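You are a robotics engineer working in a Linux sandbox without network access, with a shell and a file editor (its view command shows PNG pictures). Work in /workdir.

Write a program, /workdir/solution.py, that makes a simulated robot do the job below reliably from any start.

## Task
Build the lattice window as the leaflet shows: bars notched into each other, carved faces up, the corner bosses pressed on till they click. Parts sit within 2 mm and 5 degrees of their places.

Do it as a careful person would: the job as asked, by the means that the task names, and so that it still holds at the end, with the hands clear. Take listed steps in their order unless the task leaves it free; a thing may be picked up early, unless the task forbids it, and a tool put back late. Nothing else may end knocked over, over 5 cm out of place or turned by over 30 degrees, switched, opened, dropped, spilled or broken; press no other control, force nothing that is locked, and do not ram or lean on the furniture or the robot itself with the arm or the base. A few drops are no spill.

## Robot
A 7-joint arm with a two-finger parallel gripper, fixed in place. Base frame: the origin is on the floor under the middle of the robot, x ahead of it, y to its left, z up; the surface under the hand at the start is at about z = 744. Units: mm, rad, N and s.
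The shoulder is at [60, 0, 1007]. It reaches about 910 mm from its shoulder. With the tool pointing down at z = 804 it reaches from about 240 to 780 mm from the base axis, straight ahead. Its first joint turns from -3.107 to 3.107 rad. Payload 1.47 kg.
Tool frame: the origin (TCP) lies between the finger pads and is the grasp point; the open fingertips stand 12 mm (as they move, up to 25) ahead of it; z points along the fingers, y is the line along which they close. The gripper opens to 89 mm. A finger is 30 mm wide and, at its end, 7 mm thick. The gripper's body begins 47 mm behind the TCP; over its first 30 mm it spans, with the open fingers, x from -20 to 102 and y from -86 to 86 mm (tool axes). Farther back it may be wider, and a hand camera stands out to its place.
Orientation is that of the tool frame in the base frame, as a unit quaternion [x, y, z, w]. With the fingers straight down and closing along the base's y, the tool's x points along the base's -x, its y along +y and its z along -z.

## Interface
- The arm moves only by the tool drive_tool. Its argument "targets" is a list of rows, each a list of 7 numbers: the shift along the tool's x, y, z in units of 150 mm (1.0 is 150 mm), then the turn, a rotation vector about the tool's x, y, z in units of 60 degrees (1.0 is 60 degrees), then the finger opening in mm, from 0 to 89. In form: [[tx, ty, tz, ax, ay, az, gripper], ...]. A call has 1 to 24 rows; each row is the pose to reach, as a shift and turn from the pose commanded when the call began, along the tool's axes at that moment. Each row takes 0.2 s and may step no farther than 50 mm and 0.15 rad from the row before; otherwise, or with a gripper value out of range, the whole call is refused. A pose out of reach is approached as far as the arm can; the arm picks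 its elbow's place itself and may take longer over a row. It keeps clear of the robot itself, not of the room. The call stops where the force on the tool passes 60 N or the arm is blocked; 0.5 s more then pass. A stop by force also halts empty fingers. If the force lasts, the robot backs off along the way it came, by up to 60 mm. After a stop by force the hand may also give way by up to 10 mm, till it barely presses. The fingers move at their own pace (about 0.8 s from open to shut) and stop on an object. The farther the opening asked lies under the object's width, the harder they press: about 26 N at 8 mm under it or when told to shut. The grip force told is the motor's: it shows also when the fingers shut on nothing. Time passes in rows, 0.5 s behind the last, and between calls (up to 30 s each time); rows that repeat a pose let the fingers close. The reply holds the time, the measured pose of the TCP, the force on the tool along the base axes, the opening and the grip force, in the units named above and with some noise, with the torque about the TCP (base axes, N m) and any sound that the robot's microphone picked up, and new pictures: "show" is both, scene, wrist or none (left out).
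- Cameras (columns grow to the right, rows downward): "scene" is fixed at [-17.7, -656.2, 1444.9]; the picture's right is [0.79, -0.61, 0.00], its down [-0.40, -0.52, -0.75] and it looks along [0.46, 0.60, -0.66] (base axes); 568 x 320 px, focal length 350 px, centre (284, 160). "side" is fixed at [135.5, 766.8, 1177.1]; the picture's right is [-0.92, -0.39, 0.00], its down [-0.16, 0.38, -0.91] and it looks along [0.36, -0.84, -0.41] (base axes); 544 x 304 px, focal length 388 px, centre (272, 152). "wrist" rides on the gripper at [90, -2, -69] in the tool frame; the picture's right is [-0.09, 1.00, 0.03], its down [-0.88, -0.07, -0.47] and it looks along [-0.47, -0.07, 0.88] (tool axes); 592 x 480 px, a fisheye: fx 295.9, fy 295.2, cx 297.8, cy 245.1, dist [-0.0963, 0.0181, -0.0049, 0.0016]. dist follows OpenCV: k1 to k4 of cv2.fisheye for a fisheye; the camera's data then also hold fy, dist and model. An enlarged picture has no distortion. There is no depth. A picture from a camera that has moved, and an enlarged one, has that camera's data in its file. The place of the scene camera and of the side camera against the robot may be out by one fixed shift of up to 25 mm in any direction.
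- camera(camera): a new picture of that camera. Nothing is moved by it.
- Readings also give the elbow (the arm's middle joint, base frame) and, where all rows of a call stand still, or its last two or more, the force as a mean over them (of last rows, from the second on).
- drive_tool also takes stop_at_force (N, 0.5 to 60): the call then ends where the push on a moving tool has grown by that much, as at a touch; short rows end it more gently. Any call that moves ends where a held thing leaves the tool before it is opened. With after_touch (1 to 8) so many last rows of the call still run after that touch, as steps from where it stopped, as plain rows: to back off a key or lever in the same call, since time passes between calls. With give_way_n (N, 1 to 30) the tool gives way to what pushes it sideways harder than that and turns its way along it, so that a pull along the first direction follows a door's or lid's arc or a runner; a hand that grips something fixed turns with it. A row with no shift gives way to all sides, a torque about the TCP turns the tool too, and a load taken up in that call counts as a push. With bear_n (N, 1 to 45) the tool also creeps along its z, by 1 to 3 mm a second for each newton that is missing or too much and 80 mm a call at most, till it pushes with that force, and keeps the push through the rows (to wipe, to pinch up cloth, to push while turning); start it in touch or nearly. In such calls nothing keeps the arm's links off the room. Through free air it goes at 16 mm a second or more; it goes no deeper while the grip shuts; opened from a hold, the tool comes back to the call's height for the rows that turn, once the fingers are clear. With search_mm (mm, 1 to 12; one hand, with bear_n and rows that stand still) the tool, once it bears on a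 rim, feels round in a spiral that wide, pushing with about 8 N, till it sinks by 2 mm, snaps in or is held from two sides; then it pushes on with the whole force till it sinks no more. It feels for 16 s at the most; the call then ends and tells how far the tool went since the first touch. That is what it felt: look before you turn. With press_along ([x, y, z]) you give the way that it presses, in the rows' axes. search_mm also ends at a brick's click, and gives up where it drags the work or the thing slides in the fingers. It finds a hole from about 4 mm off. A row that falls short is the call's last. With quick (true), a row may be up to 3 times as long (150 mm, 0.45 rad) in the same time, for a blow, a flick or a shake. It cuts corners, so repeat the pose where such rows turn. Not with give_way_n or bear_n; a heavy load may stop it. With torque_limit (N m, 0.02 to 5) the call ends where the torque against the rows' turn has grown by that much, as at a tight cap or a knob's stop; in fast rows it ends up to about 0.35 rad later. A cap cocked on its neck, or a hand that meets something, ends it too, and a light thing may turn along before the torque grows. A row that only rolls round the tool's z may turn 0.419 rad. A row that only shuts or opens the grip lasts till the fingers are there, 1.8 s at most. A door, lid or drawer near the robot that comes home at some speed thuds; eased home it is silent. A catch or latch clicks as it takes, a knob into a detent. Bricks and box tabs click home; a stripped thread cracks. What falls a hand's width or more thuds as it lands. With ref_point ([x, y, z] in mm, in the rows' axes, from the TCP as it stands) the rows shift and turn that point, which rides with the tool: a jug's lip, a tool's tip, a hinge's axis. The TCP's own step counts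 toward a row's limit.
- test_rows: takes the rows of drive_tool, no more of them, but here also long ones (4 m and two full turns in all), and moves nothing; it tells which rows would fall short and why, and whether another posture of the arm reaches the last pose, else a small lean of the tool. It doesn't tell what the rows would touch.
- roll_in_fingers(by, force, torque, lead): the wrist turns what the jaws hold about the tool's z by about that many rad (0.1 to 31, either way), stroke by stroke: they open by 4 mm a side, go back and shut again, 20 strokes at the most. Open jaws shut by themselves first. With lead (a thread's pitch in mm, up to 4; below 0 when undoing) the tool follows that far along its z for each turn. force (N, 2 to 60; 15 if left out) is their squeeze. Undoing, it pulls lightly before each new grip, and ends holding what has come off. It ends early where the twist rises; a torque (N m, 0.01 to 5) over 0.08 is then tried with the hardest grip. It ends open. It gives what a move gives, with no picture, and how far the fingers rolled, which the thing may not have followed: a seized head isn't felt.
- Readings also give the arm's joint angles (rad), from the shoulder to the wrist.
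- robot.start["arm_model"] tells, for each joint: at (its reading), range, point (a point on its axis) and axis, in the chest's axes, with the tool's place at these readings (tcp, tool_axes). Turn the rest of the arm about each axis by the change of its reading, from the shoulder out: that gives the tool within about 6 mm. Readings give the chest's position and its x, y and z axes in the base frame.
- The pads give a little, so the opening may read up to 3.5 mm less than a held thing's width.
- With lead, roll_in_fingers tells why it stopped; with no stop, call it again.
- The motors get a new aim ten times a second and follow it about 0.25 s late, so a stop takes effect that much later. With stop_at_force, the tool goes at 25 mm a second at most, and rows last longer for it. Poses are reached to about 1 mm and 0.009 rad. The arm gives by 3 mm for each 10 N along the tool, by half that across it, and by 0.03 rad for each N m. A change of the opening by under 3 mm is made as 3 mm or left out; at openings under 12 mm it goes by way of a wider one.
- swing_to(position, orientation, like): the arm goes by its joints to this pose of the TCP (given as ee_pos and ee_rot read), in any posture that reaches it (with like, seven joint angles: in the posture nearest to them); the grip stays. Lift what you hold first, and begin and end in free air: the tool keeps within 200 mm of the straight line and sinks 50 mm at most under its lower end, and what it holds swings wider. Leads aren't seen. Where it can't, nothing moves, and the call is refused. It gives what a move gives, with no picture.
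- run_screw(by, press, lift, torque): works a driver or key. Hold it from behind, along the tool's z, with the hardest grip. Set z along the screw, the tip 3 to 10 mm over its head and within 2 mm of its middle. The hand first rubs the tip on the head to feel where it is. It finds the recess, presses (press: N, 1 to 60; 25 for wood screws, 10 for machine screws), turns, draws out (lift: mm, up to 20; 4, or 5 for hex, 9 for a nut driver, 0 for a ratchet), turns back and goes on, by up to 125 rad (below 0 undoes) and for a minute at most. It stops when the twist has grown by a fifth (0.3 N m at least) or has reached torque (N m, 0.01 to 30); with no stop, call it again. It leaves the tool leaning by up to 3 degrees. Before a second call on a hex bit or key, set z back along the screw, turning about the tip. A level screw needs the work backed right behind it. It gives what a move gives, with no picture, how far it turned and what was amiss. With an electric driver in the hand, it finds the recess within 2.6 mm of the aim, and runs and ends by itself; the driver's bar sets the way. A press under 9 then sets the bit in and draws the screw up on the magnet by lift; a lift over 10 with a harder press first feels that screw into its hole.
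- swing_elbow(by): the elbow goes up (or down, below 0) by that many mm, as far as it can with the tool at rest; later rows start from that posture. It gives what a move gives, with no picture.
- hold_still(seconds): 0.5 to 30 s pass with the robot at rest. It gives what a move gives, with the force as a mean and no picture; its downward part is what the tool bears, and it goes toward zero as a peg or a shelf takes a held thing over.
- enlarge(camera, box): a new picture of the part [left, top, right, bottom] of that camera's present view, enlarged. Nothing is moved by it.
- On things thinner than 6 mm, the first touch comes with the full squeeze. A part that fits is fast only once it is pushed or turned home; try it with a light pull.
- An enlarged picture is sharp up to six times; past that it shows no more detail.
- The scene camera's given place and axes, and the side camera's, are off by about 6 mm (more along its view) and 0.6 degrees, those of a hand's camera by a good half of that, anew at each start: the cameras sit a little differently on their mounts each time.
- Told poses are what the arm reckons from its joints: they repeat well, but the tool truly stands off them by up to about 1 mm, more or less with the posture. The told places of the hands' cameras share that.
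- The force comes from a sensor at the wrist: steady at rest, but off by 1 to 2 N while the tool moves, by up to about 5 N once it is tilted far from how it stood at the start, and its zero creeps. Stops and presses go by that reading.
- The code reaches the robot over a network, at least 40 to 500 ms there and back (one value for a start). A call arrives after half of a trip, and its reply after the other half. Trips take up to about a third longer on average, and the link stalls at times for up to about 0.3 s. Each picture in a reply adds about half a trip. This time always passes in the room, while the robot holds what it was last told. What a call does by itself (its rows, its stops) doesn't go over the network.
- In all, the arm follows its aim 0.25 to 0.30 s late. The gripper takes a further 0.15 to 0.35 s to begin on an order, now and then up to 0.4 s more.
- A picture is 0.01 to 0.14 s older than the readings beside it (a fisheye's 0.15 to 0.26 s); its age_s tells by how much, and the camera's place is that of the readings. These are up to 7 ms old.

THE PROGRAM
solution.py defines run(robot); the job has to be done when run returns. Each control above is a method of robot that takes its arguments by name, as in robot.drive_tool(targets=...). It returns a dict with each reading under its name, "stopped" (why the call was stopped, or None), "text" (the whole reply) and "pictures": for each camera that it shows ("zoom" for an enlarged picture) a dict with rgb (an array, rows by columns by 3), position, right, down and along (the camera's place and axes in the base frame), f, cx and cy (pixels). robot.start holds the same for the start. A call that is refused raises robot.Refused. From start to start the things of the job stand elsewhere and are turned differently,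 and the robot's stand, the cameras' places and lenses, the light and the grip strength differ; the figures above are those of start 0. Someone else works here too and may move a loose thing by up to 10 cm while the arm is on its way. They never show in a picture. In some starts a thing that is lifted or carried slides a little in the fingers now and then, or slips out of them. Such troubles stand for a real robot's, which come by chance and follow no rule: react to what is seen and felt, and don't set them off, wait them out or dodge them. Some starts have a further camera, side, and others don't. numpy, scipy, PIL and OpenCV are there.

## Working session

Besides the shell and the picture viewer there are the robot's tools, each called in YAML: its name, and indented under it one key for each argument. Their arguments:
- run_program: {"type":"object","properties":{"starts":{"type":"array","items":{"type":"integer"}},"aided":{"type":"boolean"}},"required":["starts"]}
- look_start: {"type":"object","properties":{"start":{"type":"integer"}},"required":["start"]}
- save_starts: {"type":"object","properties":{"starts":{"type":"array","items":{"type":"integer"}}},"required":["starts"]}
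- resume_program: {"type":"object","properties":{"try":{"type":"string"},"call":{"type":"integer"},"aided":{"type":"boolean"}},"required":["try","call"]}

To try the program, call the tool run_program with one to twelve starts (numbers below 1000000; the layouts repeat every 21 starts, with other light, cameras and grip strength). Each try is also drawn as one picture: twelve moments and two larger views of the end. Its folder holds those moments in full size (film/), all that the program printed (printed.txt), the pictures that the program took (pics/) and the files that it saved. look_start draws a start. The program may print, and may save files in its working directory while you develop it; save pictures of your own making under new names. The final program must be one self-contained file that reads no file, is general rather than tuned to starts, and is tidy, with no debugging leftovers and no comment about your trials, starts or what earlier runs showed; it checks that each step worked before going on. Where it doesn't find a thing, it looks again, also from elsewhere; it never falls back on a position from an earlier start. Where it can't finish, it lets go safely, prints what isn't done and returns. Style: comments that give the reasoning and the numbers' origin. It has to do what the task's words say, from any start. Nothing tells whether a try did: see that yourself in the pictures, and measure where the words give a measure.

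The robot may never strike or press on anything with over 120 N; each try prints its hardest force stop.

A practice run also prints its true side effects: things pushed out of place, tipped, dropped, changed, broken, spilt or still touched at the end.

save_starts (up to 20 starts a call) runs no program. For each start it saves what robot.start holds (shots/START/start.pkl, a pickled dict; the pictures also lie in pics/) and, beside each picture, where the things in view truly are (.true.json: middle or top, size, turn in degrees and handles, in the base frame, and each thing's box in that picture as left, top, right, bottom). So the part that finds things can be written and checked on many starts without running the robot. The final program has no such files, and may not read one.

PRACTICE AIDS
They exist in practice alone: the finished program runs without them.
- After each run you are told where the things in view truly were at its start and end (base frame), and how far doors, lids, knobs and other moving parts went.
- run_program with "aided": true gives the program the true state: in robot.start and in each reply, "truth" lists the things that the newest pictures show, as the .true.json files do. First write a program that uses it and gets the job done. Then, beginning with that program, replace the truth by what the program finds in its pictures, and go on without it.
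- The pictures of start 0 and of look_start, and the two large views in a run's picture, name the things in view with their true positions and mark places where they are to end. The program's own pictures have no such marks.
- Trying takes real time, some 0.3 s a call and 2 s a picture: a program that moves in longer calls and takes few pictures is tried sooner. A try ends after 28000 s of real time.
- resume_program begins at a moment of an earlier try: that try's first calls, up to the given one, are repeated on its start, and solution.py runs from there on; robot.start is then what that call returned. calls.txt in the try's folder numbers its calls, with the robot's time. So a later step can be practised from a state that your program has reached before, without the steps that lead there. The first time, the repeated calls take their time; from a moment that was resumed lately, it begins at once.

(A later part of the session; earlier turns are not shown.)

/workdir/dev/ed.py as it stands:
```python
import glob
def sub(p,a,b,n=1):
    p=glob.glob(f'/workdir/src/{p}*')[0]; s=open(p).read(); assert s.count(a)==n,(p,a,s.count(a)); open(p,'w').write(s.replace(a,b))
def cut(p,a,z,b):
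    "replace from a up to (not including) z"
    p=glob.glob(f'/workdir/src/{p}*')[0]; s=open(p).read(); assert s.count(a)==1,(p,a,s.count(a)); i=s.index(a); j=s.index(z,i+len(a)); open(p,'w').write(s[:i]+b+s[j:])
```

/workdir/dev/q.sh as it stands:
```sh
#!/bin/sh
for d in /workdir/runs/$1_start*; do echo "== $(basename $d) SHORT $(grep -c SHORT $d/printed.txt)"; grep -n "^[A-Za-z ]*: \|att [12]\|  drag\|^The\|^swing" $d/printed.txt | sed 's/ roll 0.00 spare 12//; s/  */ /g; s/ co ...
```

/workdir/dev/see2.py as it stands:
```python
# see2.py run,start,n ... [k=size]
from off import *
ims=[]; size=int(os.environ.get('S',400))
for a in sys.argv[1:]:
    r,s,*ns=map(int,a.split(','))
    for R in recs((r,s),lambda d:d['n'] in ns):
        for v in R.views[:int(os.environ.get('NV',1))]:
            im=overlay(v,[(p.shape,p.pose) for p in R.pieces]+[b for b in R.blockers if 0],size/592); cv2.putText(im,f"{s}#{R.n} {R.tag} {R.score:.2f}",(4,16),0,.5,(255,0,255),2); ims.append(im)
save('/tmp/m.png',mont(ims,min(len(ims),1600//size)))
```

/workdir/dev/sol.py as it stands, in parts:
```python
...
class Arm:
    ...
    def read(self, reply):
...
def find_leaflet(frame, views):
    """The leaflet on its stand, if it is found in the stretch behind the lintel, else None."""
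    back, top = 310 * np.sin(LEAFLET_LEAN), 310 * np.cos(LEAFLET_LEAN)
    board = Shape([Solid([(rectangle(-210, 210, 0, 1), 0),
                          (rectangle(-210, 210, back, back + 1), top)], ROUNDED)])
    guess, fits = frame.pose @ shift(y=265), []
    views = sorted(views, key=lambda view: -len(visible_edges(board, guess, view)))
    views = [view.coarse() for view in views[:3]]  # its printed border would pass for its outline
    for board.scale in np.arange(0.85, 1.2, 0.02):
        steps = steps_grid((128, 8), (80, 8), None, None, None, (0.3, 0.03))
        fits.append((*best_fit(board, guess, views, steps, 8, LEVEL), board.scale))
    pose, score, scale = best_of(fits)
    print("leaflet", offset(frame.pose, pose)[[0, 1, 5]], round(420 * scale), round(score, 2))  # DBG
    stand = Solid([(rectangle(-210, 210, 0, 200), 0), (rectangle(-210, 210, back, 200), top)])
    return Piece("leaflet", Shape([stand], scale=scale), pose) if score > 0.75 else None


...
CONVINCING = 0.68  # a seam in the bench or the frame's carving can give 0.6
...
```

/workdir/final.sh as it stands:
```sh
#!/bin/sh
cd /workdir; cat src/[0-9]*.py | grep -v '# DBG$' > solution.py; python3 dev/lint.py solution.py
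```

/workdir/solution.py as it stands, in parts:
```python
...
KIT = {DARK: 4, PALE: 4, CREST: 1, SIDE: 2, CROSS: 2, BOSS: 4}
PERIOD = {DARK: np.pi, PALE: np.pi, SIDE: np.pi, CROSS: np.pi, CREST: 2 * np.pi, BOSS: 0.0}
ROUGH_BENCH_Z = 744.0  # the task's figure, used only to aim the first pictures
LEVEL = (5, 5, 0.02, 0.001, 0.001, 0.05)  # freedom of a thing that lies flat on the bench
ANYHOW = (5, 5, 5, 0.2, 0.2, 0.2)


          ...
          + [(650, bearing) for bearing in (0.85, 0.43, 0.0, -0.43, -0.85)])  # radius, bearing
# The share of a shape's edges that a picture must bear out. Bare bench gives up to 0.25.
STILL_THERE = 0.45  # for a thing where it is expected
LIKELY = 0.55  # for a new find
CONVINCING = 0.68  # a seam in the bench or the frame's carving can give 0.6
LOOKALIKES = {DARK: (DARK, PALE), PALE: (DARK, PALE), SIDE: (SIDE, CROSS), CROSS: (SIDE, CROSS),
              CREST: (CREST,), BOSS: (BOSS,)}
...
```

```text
                                                                                                                                                                                                                                                                                                                                                                                                                                                                                                                                                                                                                                                                                                                                                                                                                                                                                                                                                                                                                                                                                                                                                                                                                                                                                                                                                                                                                                                                                                          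                                                                                                                                                                                                                                                                                                                                                                                                                                                                                                                                                                                                                                                                                                                                                                                                                                                                                                                                                                                                                                                                                        .

start 50: the program ran to its end; ended at 1306 s after 931 calls; force stops 0; side effects: none; picture: runs/031_start50/film.png
truly, at the start (base frame, mm): dark lattice bar middle [365.0, 403.0, 755.0], turned 92.0 degrees; pale lattice bar middle [569.0, -191.0, 755.0], turned -78.0 degrees; dark lattice bar middle [721.0, 282.0, 755.0], turned -95.0 degrees; pale lattice bar middle [516.0, -205.0, 755.0], turned -72.0 degrees; dark lattice bar middle [629.0, -168.0, 755.0], turned 100.0 degrees; pale lattice bar middle [611.0, 373.0, 755.0], turned -86.0 degrees; dark lattice bar middle [643.0, 378.0, 755.0], turned -89.0 degrees; pale lattice bar middle [426.0, 349.0, 755.0], turned 100.0 degrees; side moulding middle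 [531.0, 421.0, 753.0], turned -83.0 degrees; cross moulding middle [440.0, -206.0, 753.0], turned 99.0 degrees; side moulding middle [485.0, 374.0, 753.0], turned 92.0 degrees; cross moulding middle [773.0, 423.0, 753.0], turned -94.0 degrees; peacock crest middle [775.0, -249.0, 754.0], turned -72.0 degrees; corner boss middle [717.0, 147.0, 755.0], turned -6.0 degrees; corner boss middle [682.0, -305.0, 755.0], turned -70.0 degrees; corner boss middle [768.0, 27.0, 755.0], turned 99.0 degrees
truly, at the end (base frame, mm): dark lattice bar middle [496.0, 75.0, 764.0], turned 97.0 degrees; pale lattice bar middle [548.0, 65.0, 764.0], turned 7.0 degrees; dark lattice bar middle [562.0, 83.0, 764.0], turned -83.0 degrees; pale lattice bar middle [551.0, 32.0, 764.0], turned 7.0 degrees; dark lattice bar middle [595.0, 87.0, 764.0], turned -83.0 degrees; pale lattice bar middle [544.0, 97.0, 764.0], turned -174.0 degrees; dark lattice bar middle [529.0, 79.0, 764.0], turned -83.0 degrees; pale lattice bar middle [540.0, 130.0, 764.0], turned 7.0 degrees; side moulding middle [556.0, -9.0, 778.0], turned -173.0 degrees; cross moulding middle [456.0, 71.0, 778.0], turned -83.0 degrees; side moulding middle [536.0, 171.0, 778.0], turned 6.0 degrees; cross moulding middle [637.0, 91.0, 778.0], turned -83.0 degrees; peacock crest middle [681.0, 97.0, 779.0], turned -84.0 degrees; corner boss middle [626.0, 182.0, 793.0], turned -119.0 degrees; corner boss middle [445.0, 161.0, 793.0], turned -124.0 degrees; corner boss middle [647.0, 1.0, 793.0], turned -45.0 degrees
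                                                                                                                                                                                                                                                                                                                                                                                                                                                                                                                                                                                                                                                                                                                                                                                                                                                                                                                                                                                                                                                                                                                                                                                                                                                                                                                                                                                                                                                                                                                                                                                                                                                                                                                                                                                                                                                                                                                                                                                                                                                                                                                                                                                                                                                                                                                                                                                                                                                                                                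                                                                                                  .

start 51: the program ran to its end; ended at 1115 s after 861 calls; force stops 0; side effects: none; picture: runs/031_start51/film.png
truly, at the start (base frame, mm): dark lattice bar middle [560.0, -251.0, 742.0], turned -89.0 degrees; pale lattice bar middle [468.0, 327.0, 742.0], turned -94.0 degrees; dark lattice bar middle [700.0, 460.0, 742.0], turned 89.0 degrees; pale lattice bar middle [531.0, 266.0, 742.0], turned -91.0 degrees; dark lattice bar middle [808.0, 368.0, 742.0], turned -55.0 degrees; pale lattice bar middle [445.0, -256.0, 742.0], turned -88.0 degrees; dark lattice bar middle [655.0, 343.0, 742.0], turned -82.0 degrees; pale lattice bar middle [491.0, 265.0, 742.0], turned 86.0 degrees; side moulding middle [381.0, -303.0, 740.0], turned -84.0 degrees; cross moulding middle [597.0, 374.0, 740.0], turned -76.0 degrees; side moulding middle [507.0, -226.0, 740.0], turned -89.0 degrees; cross moulding middle [404.0, 283.0, 740.0], turned -82.0 degrees; peacock crest middle [634.0, -244.0, 741.0], turned 146.0 degrees; corner boss middle [600.0, -335.0, 741.0], turned 108.0 degrees; corner boss middle [822.0, -226.0, 741.0], turned 175.0 degrees; corner boss middle [690.0, -23.0, 741.0], turned -78.0 degrees
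truly, at the end (base frame, mm): dark lattice bar middle [561.0, 19.0, 749.0], turned 88.0 degrees; pale lattice bar middle [515.0, 5.0, 749.0], turned 178.0 degrees; dark lattice bar middle [470.0, 22.0, 749.0], turned 88.0 degrees; pale lattice bar middle [517.0, 66.0, 749.0], turned 178.0 degrees; dark lattice bar middle [500.0, 21.0, 749.0], turned -92.0 degrees; pale lattice bar middle [514.0, -25.0, 749.0], turned -2.0 degrees; dark lattice bar middle [531.0, 20.0, 749.0], turned -92.0 degrees; pale lattice bar middle [516.0, 36.0, 749.0], turned -2.0 degrees; side moulding middle [518.0, 105.0, 763.0], turned -2.0 degrees; cross moulding middle [600.0, 18.0, 763.0], turned -92.0 degrees; side moulding middle [512.0, -63.0, 763.0], turned -2.0 degrees; cross moulding middle [431.0, 24.0, 763.0], turned -92.0 degrees; peacock crest middle [641.0, 17.0, 764.0], turned -92.0 degrees; corner boss middle [428.0, -61.0, 776.0], turned -165.0 degrees; corner boss middle [434.0, 108.0, 776.0], turned 109.0 degrees; corner boss middle [596.0, -67.0, 776.0], turned 39.0 degrees
                                                                                                                                                                                                                                                                                                                                                                                                                                                                                                                                                                                                                                                                                                                                                                                                                                                                                                                                                                                                                                                                                                                                                                                                                                                                                                                                                          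                                                                                                                                                                                                                                                                                                                                                                                                                                                                                                                                                                                                                                                                                                                                                                                                                                                                                                                                                                                                                                                                                                                                                                                                                                        .

start 52: the program ran to its end; ended at 1286 s after 973 calls; force stops 0; side effects: none; picture: runs/031_start52/film.png
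truly, at the start (base frame, mm): dark lattice bar middle [367.0, 164.0, 754.0], turned -98.0 degrees; pale lattice bar middle [344.0, -373.0, 754.0], turned 87.0 degrees; dark lattice bar middle [808.0, 120.0, 754.0], turned -180.0 degrees; pale lattice bar middle [508.0, 188.0, 754.0], turned -99.0 degrees; dark lattice bar middle [551.0, 191.0, 754.0], turned -98.0 degrees; pale lattice bar middle [589.0, 141.0, 754.0], turned -90.0 degrees; dark lattice bar middle [625.0, 206.0, 754.0], turned -81.0 degrees; pale lattice bar middle [462.0, 196.0, 754.0], turned 77.0 degrees; side moulding middle [459.0, -517.0, 752.0], turned 78.0 degrees; cross moulding middle [398.0, -424.0, 752.0], turned -94.0 degrees; side moulding middle [425.0, 245.0, 752.0], turned -105.0 degrees; cross moulding middle [531.0, -405.0, 752.0], turned -93.0 degrees; peacock crest middle [615.0, -338.0, 753.0], turned 138.0 degrees; corner boss middle [576.0, -375.0, 754.0], turned -151.0 degrees; corner boss middle [644.0, -427.0, 754.0], turned 138.0 degrees; corner boss middle [680.0, -139.0, 754.0], turned -155.0 degrees
truly, at the end (base frame, mm): dark lattice bar middle [425.0, -119.0, 763.0], turned 87.0 degrees; pale lattice bar middle [473.0, -173.0, 763.0], turned 177.0 degrees; dark lattice bar middle [459.0, -121.0, 763.0], turned 87.0 degrees; pale lattice bar middle [476.0, -105.0, 763.0], turned 177.0 degrees; dark lattice bar middle [526.0, -125.0, 763.0], turned 87.0 degrees; pale lattice bar middle [478.0, -72.0, 763.0], turned 177.0 degrees; dark lattice bar middle [492.0, -124.0, 763.0], turned -93.0 degrees; pale lattice bar middle [474.0, -139.0, 763.0], turned -3.0 degrees; side moulding middle [470.0, -215.0, 777.0], turned 177.0 degrees; cross moulding middle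 [383.0, -118.0, 777.0], turned -93.0 degrees; side moulding middle [481.0, -29.0, 777.0], turned 177.0 degrees; cross moulding middle [569.0, -127.0, 777.0], turned -93.0 degrees; peacock crest middle [614.0, -130.0, 778.0], turned -93.0 degrees; corner boss middle [563.0, -220.0, 792.0], turned -35.0 degrees; corner boss middle [378.0, -210.0, 792.0], turned -106.0 degrees; corner boss middle [388.0, -25.0, 792.0], turned -100.0 degrees
                                                                                                                                                                                                                                                                                                                                                                                                                                                                                                                                                                                                                                                                                                                                                                                                                                                                                                                                                                                                                                                                                                                                                                                                                                                                                                                                                                                                                                                                                                                                                                                                                                                                                                                                                                                                                                                                                                                                                                                                                                     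                                                                                                                                                                                                                                                                                                                                                                                                                                                                                                                                                             .
```

```bash
cd /workdir; rm -rf /tmp/src_031; cp -r src /tmp/src_031; dev/q.sh 031 8 | cut -c1-75; for d in runs/03[01]_*; do f=$d/printed.txt; echo -n "${d#*start}: snaps $(grep -c 'heard.*snap' $f) $(grep '^leaflet' $f | awk '{print $NF}') $(grep '^missing' $f | cut -c9-) thud $(grep -c 'heard.*thud' $f); "; done
```

```text
== 031_start38 SHORT 0
311:crest: it is no longer where it lay
342:crest: it has slid in the fingers
389:side moulding: it is no longer where it lay
514:cross moulding: stopped in row 5: the held thing left the tool; the com
694:The lattice window is built.
== 031_start42 SHORT 0
166:dark bar: it is no longer where it lay
531:boss: stopped in row 10: the held thing left the tool; the commanded po
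599:The lattice window is built.
== 031_start43 SHORT 0
258:pale bar: it is no longer where it lay
587:The lattice window is built.
== 031_start44 SHORT 0
261:pale bar: it is no longer where it lay
503:boss: stopped in row 22: the held thing left the tool; the commanded po
624:The lattice window is built.
== 031_start45 SHORT 0
165:dark bar: it is no longer where it lay
266:pale bar: it is no longer where it lay
643:The lattice window is built.
== 031_start46 SHORT 0
543:The lattice window is built.
== 031_start47 SHORT 0
197:pale bar: it is no longer where it lay
572:The lattice window is built.
== 031_start48 SHORT 0
152:dark bar: it is no longer where it lay
558:The lattice window is built.
== 031_start49 SHORT 0
412:cross moulding: stopped in row 7: the held thing left the tool; the com
584:The lattice window is built.
== 031_start50 SHORT 0
192:pale bar: it is no longer where it lay
316:pale bar: stopped in row 7: the held thing left the tool; the commanded
391:crest: stopped in row 1: the held thing left the tool; the commanded po
445:crest: it is no longer where it lay
695:The lattice window is built.
== 031_start51 SHORT 0
552:The lattice window is built.
== 031_start52 SHORT 2
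508:boss: it is no longer where it lay
764:The lattice window is built.
34: snaps 4 0.99 [] 17 thud 0; 35: snaps 4 0.82 [] 17 thud 0; 36: snaps 4 0.77 [] 17 thud 0; 37: snaps 4 0.76 [] 17 thud 0; 38: snaps 0   thud 0; 39: snaps 4 0.83 [] 17 thud 0; 40: snaps 4 0.98 [] 17 thud 0; 41: snaps 4 0.87 [] 17 thud 0; 38: snaps 4 0.84 [] 17 thud 0; 42: snaps 4 0.88 [] 17 thud 0; 43: snaps 4 0.86 [] 17 thud 0; 44: snaps 4 0.83 [] 17 thud 0; 45: snaps 4 0.85 [] 17 thud 0; 46: snaps 4 0.95 [] 17 thud 0; 47: snaps 4 0.82 [] 17 thud 0; 48: snaps 4 0.93 [] 17 thud 0; 49: snaps 4 0.87 [] 17 thud 0; 50: snaps 4 0.81 [] 17 thud 0; 51: snaps 4 0.98 [] 17 thud 0; 52: snaps 4 0.95 [] 17 thud 0; 
```

```bash
cd /workdir && grep -h '^leaflet' runs/0{19,23,24,30,31}_*/printed.txt | awk '$NF<0.83' | sed 's/  */ /g'; sed -n '503,700p' runs/031_start52/printed.txt | grep -v "^   #\|rough\|   frame\|home" | sed 's/  */ /g' | cut -c1-105 | head -48; ls runs/031_start52/film
```

```text
leaflet [ -5.43 268.73 -0. ] 433 0.76
leaflet [ 61.94 262.59 0.04] 433 0.81
leaflet [ 12.82 282.48 -0.12] 399 0.82
leaflet [-13.56 269.08 -0. ] 416 0.77
leaflet [ -0.89 254.81 0.13] 441 0.76
leaflet [ 8.49 252.9 0.08] 449 0.82
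leaflet [ 30.75 264. 0.02] 416 0.81
 heard snap [-4. -1.4 21.7]
 pressed 0.78 [-4.1 0.3 21.8] [-0.2 -0.2]
PICK boss [367.22 704.14 754.22] att 0 bench along 10 pitch -0.30 roll 0.00 spare 12 bite 5.7 cost 0.63 t
 confirm boss [367.22 704.14 754.22] [-4.31 -0.51 -0. -0.04] 0.36
boss: it is no longer where it lay
 second boss [520.21 642.21 755.29] up [0.01 1. 0.05] low -2.9 0.6 0.45
 second boss [266.55 538.45 754.99] up [-0.06 0.22 0.97] low -1.6 0.35 0.12
 SHORT [111.34 15. 76.35 -40.16 57.26 -5.17] [ 1.02 1.12 0.04 0.32 -0.09 1.49 1.17] [-0.2 -0.8 -0.1]
 second boss [417.96 597.43 769.82] up [ 0.05 1. -0. ] low 12.0 0.47 0.31
 second boss [394.24 596.69 765.59] up [0.23 0.18 0.96] low 8.3 0.41 0.24
 second boss [394.17 595.11 768.3 ] up [-0.01 0.99 0.14] low 9.5 0.39 0.25
 second boss [454.14 648.45 761.58] up [-0.06 0.17 0.98] low 5.4 0.62 0.36
 second boss [452.99 649.57 756.37] up [-0.01 0.97 0.25] low -3.0 0.59 0.36
 second boss [454.23 648.72 761.71] up [-0.09 0.15 0.99] low 5.7 0.58 0.37
 second boss [442.2 650.67 774.4 ] up [-0.04 0.99 -0.12] low 16.6 0.58 0.33
 second boss [453.37 649.66 755.79] up [-0.03 0.98 0.21] low -3.4 0.53 0.39
 second boss [444.58 650.28 775.01] up [-0.21 0.22 0.95] low 17.6 0.47 0.24
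 SHORT [ 63.8 -93.32 75.8 90.93 66.11 -272.1 ] [ 0.95 1.07 0.19 0.38 -0.12 1.61 -0.2 ] [ 0.1 -1.5 0.1]
 second boss [648.84 451.92 767.34] up [-0.08 0.99 0.06] low 9.0 0.52 0.46
 second boss [648.8 451.82 767.68] up [-0.23 0.97 0.07] low 9.4 0.51 0.37
 second boss [634.86 476.39 789.98] up [-0.04 0.99 0.12] low 31.3 0.39 0.34
 second boss [647.72 471.07 753.02] up [-0.07 0.99 0.07] low -5.3 0.39 0.24
 second boss [645.28 451.01 784.05] up [-0.07 0.2 0.98] low 27.6 0.36 0.26
 second boss [645.09 452.17 777.18] up [-0.18 -0.26 -0.95] low 22.5 0.36 0.25
 second boss [651.83 445.57 766.23] up [-0.04 -0.1 0.99] low 10.8 0.36 0.33
 second boss [304.64 369.66 764.14] up [ 0.06 -0.19 0.98] low 7.8 0.38 0.2
 second boss [306.13 367.66 767.71] up [-0.05 0.99 0.1 ] low 9.2 0.37 0.3
 second boss [305.85 366.51 764.35] up [-0.03 1. 0.09] low 5.9 0.37 0.28
 second boss [305.56 203. 746.74] up [0.36 0.08 0.93] low -11.2 0.47 0.19
 second boss [335.06 243.87 771.29] up [-0.02 0.99 0.15] low 12.4 0.41 0.22
 second boss [330.11 243.31 762.48] up [0.1 0.97 0.24] low 3.1 0.39 0.18
 second boss [329.55 213.57 776.03] up [-0.04 0.99 -0.15] low 18.2 0.37 0.21
 second boss [688.25 458.53 767.17] up [ 0.04 0.98 -0.17] low 9.3 0.57 0.56
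 second boss [685.77 459.16 772.6 ] up [-0.04 1. 0.03] low 14.6 0.49 0.34
 second boss [650.77 441.65 764.33] up [ 0.01 1. -0.04] low 6.5 0.46 0.36
 second boss [650.78 441.67 764.53] up [-0.01 1. -0.05] low 6.7 0.42 0.43
 second boss [690.24 466.6 752.2 ] up [-0.21 0.97 -0.15] low -5.6 0.41 0.36
 second boss [644.06 457.7 766.35] up [ 0.07 0.99 -0.09] low 8.5 0.41 0.31
 second boss [693.32 461.19 757.89] up [0.08 1. 0.02] low 0.1 0.38 0.27
 second boss [650.78 453.07 764.75] up [0.06 0.02 1. ] low 9.8 0.37 0.22
 second boss [ 679.86 -135.57 752.73] up [0.02 0.16 0.99] low -3.2 0.44 0.48
00_0s.png
01_61s.png
02_95s.png
03_147s.png
04_216s.png
05_304s.png
06_429s.png
07_593s.png
08_810s.png
09_952s.png
10_1113s.png
11_1286s.png
```

```bash
cd /workdir && grep "spot boss" runs/031_start52/printed.txt | sed 's/  */ /g' | cut -c1-100; sed -n '680,764p' runs/031_start52/printed.txt | grep "second boss . *6[78]\|PICK\|confirm" | sed 's/  */ /g' | cut -c1-100; cd dev; python3 - <<'E'
import re,glob,numpy as np
real=[];fake=[]
for d in sorted(glob.glob('/workdir/runs/0[123]*')):
    if d.split('/')[-1][:3] not in('019','023','024','030','031'): continue
    t=open(d+'/printed.txt').read()
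    picks=[np.array(m.split(),float) for m in re.findall(r'confirm boss \[(.*?)\] \[.*?\] (?:0\.[5-9]|1)',t)]
    for g,p,s in re.findall(r'spot boss \[.*?\] (\S+) -> boss \[(.*?)\] \[(.*?)\]',t):
        p=np.array(p.split(),float)
        (real if any(np.linalg.norm(p-q)<6 for q in picks) else fake).append((float(s),float(g),d.split('start')[1]))
print(len(real),sorted(real)[:14]); print(len(fake),sorted(fake)[::-1][:10])
E
n=$(grep -A1 "confirm boss .367" ../runs/031_start52/printed.txt | tail -1 | tr -dc 0-9); S=400 python3 see2.py 31,52,$n
```

```text
 spot boss [ 571.54 -376.93] 0.71 -> boss [ 574.6 -375.06 754.22] [0.59]
 spot boss [ 469.54 -421.13] 0.51 -> boss [ 468.71 -423.53 754.22] [0.34]
 spot boss [ 471.24 -444.93] 0.44 -> boss [ 469.5 -448.03 754.22] [0.31]
 spot boss [ 534.14 -305.53] 0.42 -> boss [ 534.54 -304.32 754.22] [0.27]
 spot boss [ 676.18 -140.78] 0.73 -> boss [ 679.13 -138.35 754.22] [0.66]
 spot boss [ 477.28 -421.28] 0.6 -> boss [ 478.42 -424.45 754.22] [0.31]
 spot boss [ 472.18 -448.48] 0.45 -> boss [ 468.36 -449.68 754.22] [0.35]
 spot boss [298.78 -86.38] 0.41 -> boss [295. -83.92 754.22] [0.35]
 spot boss [ 613.28 -314.18] 0.39 -> boss [ 614.26 -316.97 754.22] [0.46]
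 spot boss [407.69 174.27] 0.45 -> boss [408.96 177.33 754.22] [0.12]
 spot boss [409.39 150.47] 0.44 -> boss [405.64 152.55 754.22] [0.16]
 spot boss [538.59 106.27] 0.41 -> boss [534.43 108.34 754.22] [0.23]
 spot boss [725.59 124.97] 0.41 -> boss [727.31 124.77 754.22] [0.41]
 spot boss [454.94 339.5 ] 0.5 -> boss [450.91 342.21 754.22] [0.48]
 spot boss [720.14 125.3 ] 0.41 -> boss [723.37 123.37 754.22] [0.31]
 spot boss [704.84 101.5 ] 0.38 -> boss [705.88 99.35 754.22] [0.18]
 spot boss [304.06 345.99] 0.4 -> boss [303.11 342.07 754.22] [0.25]
 spot boss [653.79 448.97] 0.57 -> boss [651.16 453.13 754.22] [0.34]
 spot boss [689.49 452.37] 0.46 -> boss [690.44 452.95 754.22] [0.53]
 spot boss [363.09 707.37] 0.45 -> boss [367.22 704.14 754.22] [0.68]
 spot boss [686.09 476.17] 0.41 -> boss [686.86 475.39 754.22] [0.31]
 spot boss [454.89 350.37] 0.38 -> boss [453.52 347.07 754.22] [0.24]
 spot boss [505.89 294.27] 0.38 -> boss [504.5 290.52 754.22] [0.36]
 spot boss [636.24 524.3 ] 0.63 -> boss [636.41 527.24 754.22] [0.41]
 spot boss [658.34 485.2 ] 0.39 -> boss [656.56 489.3 754.22] [0.22]
 spot boss [653.24 509. ] 0.37 -> boss [653.04 506.84 754.22] [0.33]
 spot boss [707.64 102.7 ] 0.37 -> boss [709.23 100.22 754.22] [0.24]
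 spot boss [685.54 469.9 ] 0.37 -> boss [683.87 469.05 754.22] [0.44]
 spot boss [653.24 446.1 ] 0.36 -> boss [655.03 443.2 754.22] [0.34]
 spot boss [ 684.96 -125.66] 0.48 -> boss [ 682.2 -129.9 754.22] [0.47]
 spot boss [936.56 -69.56] 0.46 -> boss [936.69 -68.69 754.22] [0.3]
 spot boss [708.76 93.64] 0.42 -> boss [708.14 93.9 754.22] [0.15]
 spot boss [ 690.23 -505.75] 0.74 -> boss [ 691.36 -508.11 754.22] [0.69]
 spot boss [ 642.63 -425.85] 0.68 -> boss [ 641.82 -427.12 754.22] [0.83]
 spot boss [ 486.23 -420.75] 0.51 -> boss [ 483.38 -423. 754.22] [0.18]
 spot boss [ 474.33 -446.25] 0.44 -> boss [ 474.58 -446.21 754.22] [0.2]
 spot boss [ 736.13 -235.45] 0.44 -> boss [ 738.7 -239.24 754.22] [0.47]
 spot boss [741.23 -90.95] 0.43 -> boss [741.03 -88.32 754.22] [0.3]
 spot boss [ 732.73 -264.35] 0.42 -> boss [ 729.15 -263.73 754.22] [0.5]
 spot boss [ 736.13 -124.95] 0.41 -> boss [ 739.5 -120.65 754.22] [0.44]
 spot boss [ 581.43 -373.15] 0.41 -> boss [ 578.34 -373.71 754.22] [0.37]
 spot boss [ 573.46 -376.63] 0.71 -> boss [ 575.47 -374.07 754.22] [0.81]
 spot boss [ 663.56 -626.53] 0.47 -> boss [ 665.35 -630.2 754.22] [0.23]
 spot boss [ 660.16 -706.43] 0.42 -> boss [ 662.61 -709.08 754.22] [0.38]
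 spot boss [ 483.36 -424.23] 0.42 -> boss [ 483.53 -422.72 754.22] [0.37]
 spot boss [ 716.26 -638.43] 0.38 -> boss [ 718.25 -637.97 754.22] [0.36]
 second boss [ 679.86 -135.57 752.73] up [0.02 0.16 0.99] low -3.2 0.44 0.48
 second boss [ 671.52 -120.53 787.98] up [ 0.24 -0.01 -0.97] low 33.4 0.42 0.25
 second boss [ 678.87 -130.35 748.83] up [-0.07 1. -0.01] low -9.0 0.35 0.28
 second boss [ 679.16 -138.67 754.22] up [0.06 0.07 1. ] low 0.0 0.96 0.82
 second boss [ 679.18 -138.67 754.22] up [0.05 0.07 1. ] low 0.0 0.96 0.81
 second boss [ 679.06 -138.67 754.22] up [-0.15 -0.15 0.98] low 0.0 0.77 0.81
 second boss [ 681.49 -135.84 752.56] up [0.09 0.97 0.24] low -6.8 0.67 0.57
 second boss [ 678.97 -139.2 748.02] up [-0.16 0.19 -0.97] low -6.6 0.63 0.56
 second boss [ 679.95 -136.89 750.86] up [ 0.02 -0.15 -0.99] low -3.7 0.59 0.56
 second boss [ 682.44 -133.25 763.68] up [-0.31 0.31 -0.9 ] low 8.6 0.55 0.29
 second boss [ 688.62 -122.93 771.74] up [-0.01 0.99 -0.12] low 13.9 0.53 0.29
PICK boss [ 679.16 -138.67 754.22] att 0 seat along 10 pitch 0.00 roll 0.00 spare 12 bite 5.7 cost 0
 confirm boss [ 679.16 -138.67 754.22] [ 0.72 -0.45 0. -0.13] 0.94
 confirm boss [ 679.89 -139.1 754.22] [-0.09 0.07 0. -3.88] 0.77
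175 [(0.21, 0.49, '26'), (0.3, 0.58, '46'), (0.35, 0.52, '37'), (0.35, 0.66, '47'), (0.37, 0.41, '52'), (0.37, 0.65, '29'), (0.38, 0.69, '35'), (0.39, 0.5, '49'), (0.4, 0.64, '37'), (0.43, 0.5, '19'), (0.48, 0.45, '50'), (0.48, 0.55, '48'), (0.48, 0.59, '46'), (0.51, 0.72, '41')]
973 [(0.68, 0.45, '52'), (0.59, 0.42, '31'), (0.58, 0.41, '31'), (0.57, 0.46, '27'), (0.56, 0.37, '50'), (0.55, 0.47, '35'), (0.55, 0.47, '31'), (0.55, 0.44, '27'), (0.53, 0.49, '48'), (0.53, 0.47, '31')]
```

View /tmp/m.png

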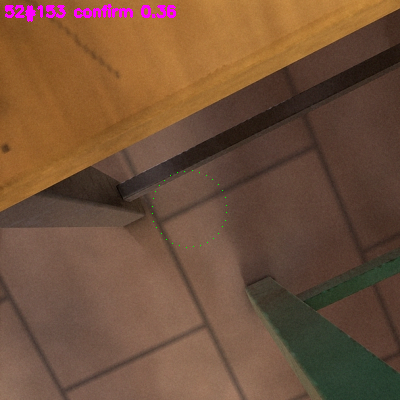

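```bash
cd /workdir/dev && python3 - <<'E'
from ed import *
sub('55','if score > 0.75 else None','if score > CONVINCING else None')
E
cat > ends.py <<'E'
# montage of first/last film frames: ends.py RUN [first]
import sys,glob,cv2,numpy as np
ims=[]
for d in sorted(glob.glob(f'/workdir/runs/{sys.argv[1]}_start*')):
    f=sorted(glob.glob(d+'/film/*.png')); im=cv2.imread(f[-1]); im=cv2.resize(im,(440,int(440*im.shape[0]/im.shape[1])),interpolation=cv2.INTER_AREA)
    cv2.putText(im,d.split('start')[1],(5,im.shape[0]-8),0,.7,(0,255,255),2); ims.append(im)
h=max(i.shape[0] for i in ims); ims=[cv2.copyMakeBorder(i,0,h-i.shape[0],0,0,0) for i in ims]
ims+=[0*ims[0]]*(-len(ims)%4)
cv2.imwrite('/tmp/m.png',np.vstack([np.hstack(ims[k:k+4]) for k in range(0,len(ims),4)]))
E
python3 ends.py 031
```

```text
(no output)
```

View /tmp/m.png

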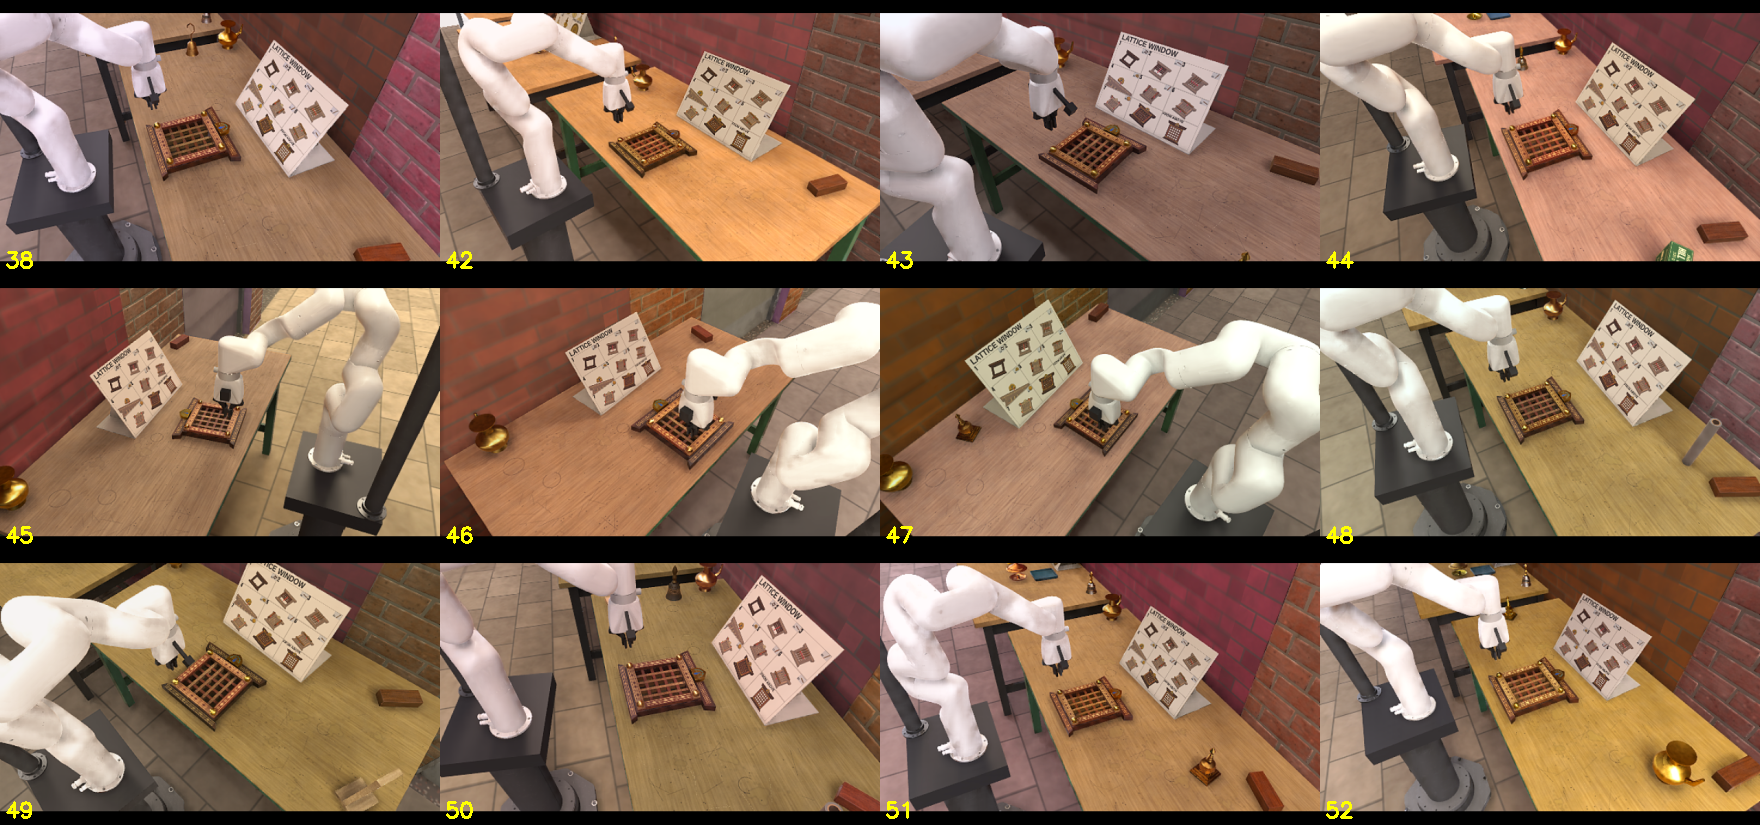

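```bash
cd /workdir/dev && python3 - <<'E'
from ed import *
T='''# The share of a shape's edges that a picture must bear out. Bare bench gives up to 0.25.
STILL_THERE = 0.45  # for a thing where it is expected
LIKELY = 0.55  # for a new find
CONVINCING = 0.68  # a seam in the bench or the frame's carving can give 0.6
'''
sub('60',T,'')
sub('50','ANYHOW = (5, 5, 5, 0.2, 0.2, 0.2)\n','ANYHOW = (5, 5, 5, 0.2, 0.2, 0.2)  # and of one that may lean on something\n'+T)
sub('60','''LOOKALIKES = {''','''# The kinds that a wide picture can't tell apart.
LOOKALIKES = {''')
sub('50','''PERIOD = {''','''# The turn after which a piece looks the same again.
PERIOD = {''')
E
cd ..; ./final.sh | grep -v shadows; grep -n -i "DBG\|trial\|\bstart [0-9]\|\bruns\?\b\|pickle\|open(\|truth" solution.py | cut -c1-110; md5sum solution.py
```

```text
2330 lines
157:    """A rigid thing. Its origin is in the middle of its underside, x runs along it."""
277:    """x runs along the lintel, y from the sill to the lintel."""
586:    """All nudges whose six numbers run over (reach, step); None holds one at zero."""
2316:def run(robot):
a73a6c0384975db2f4372e9a81370ac9  solution.py
```

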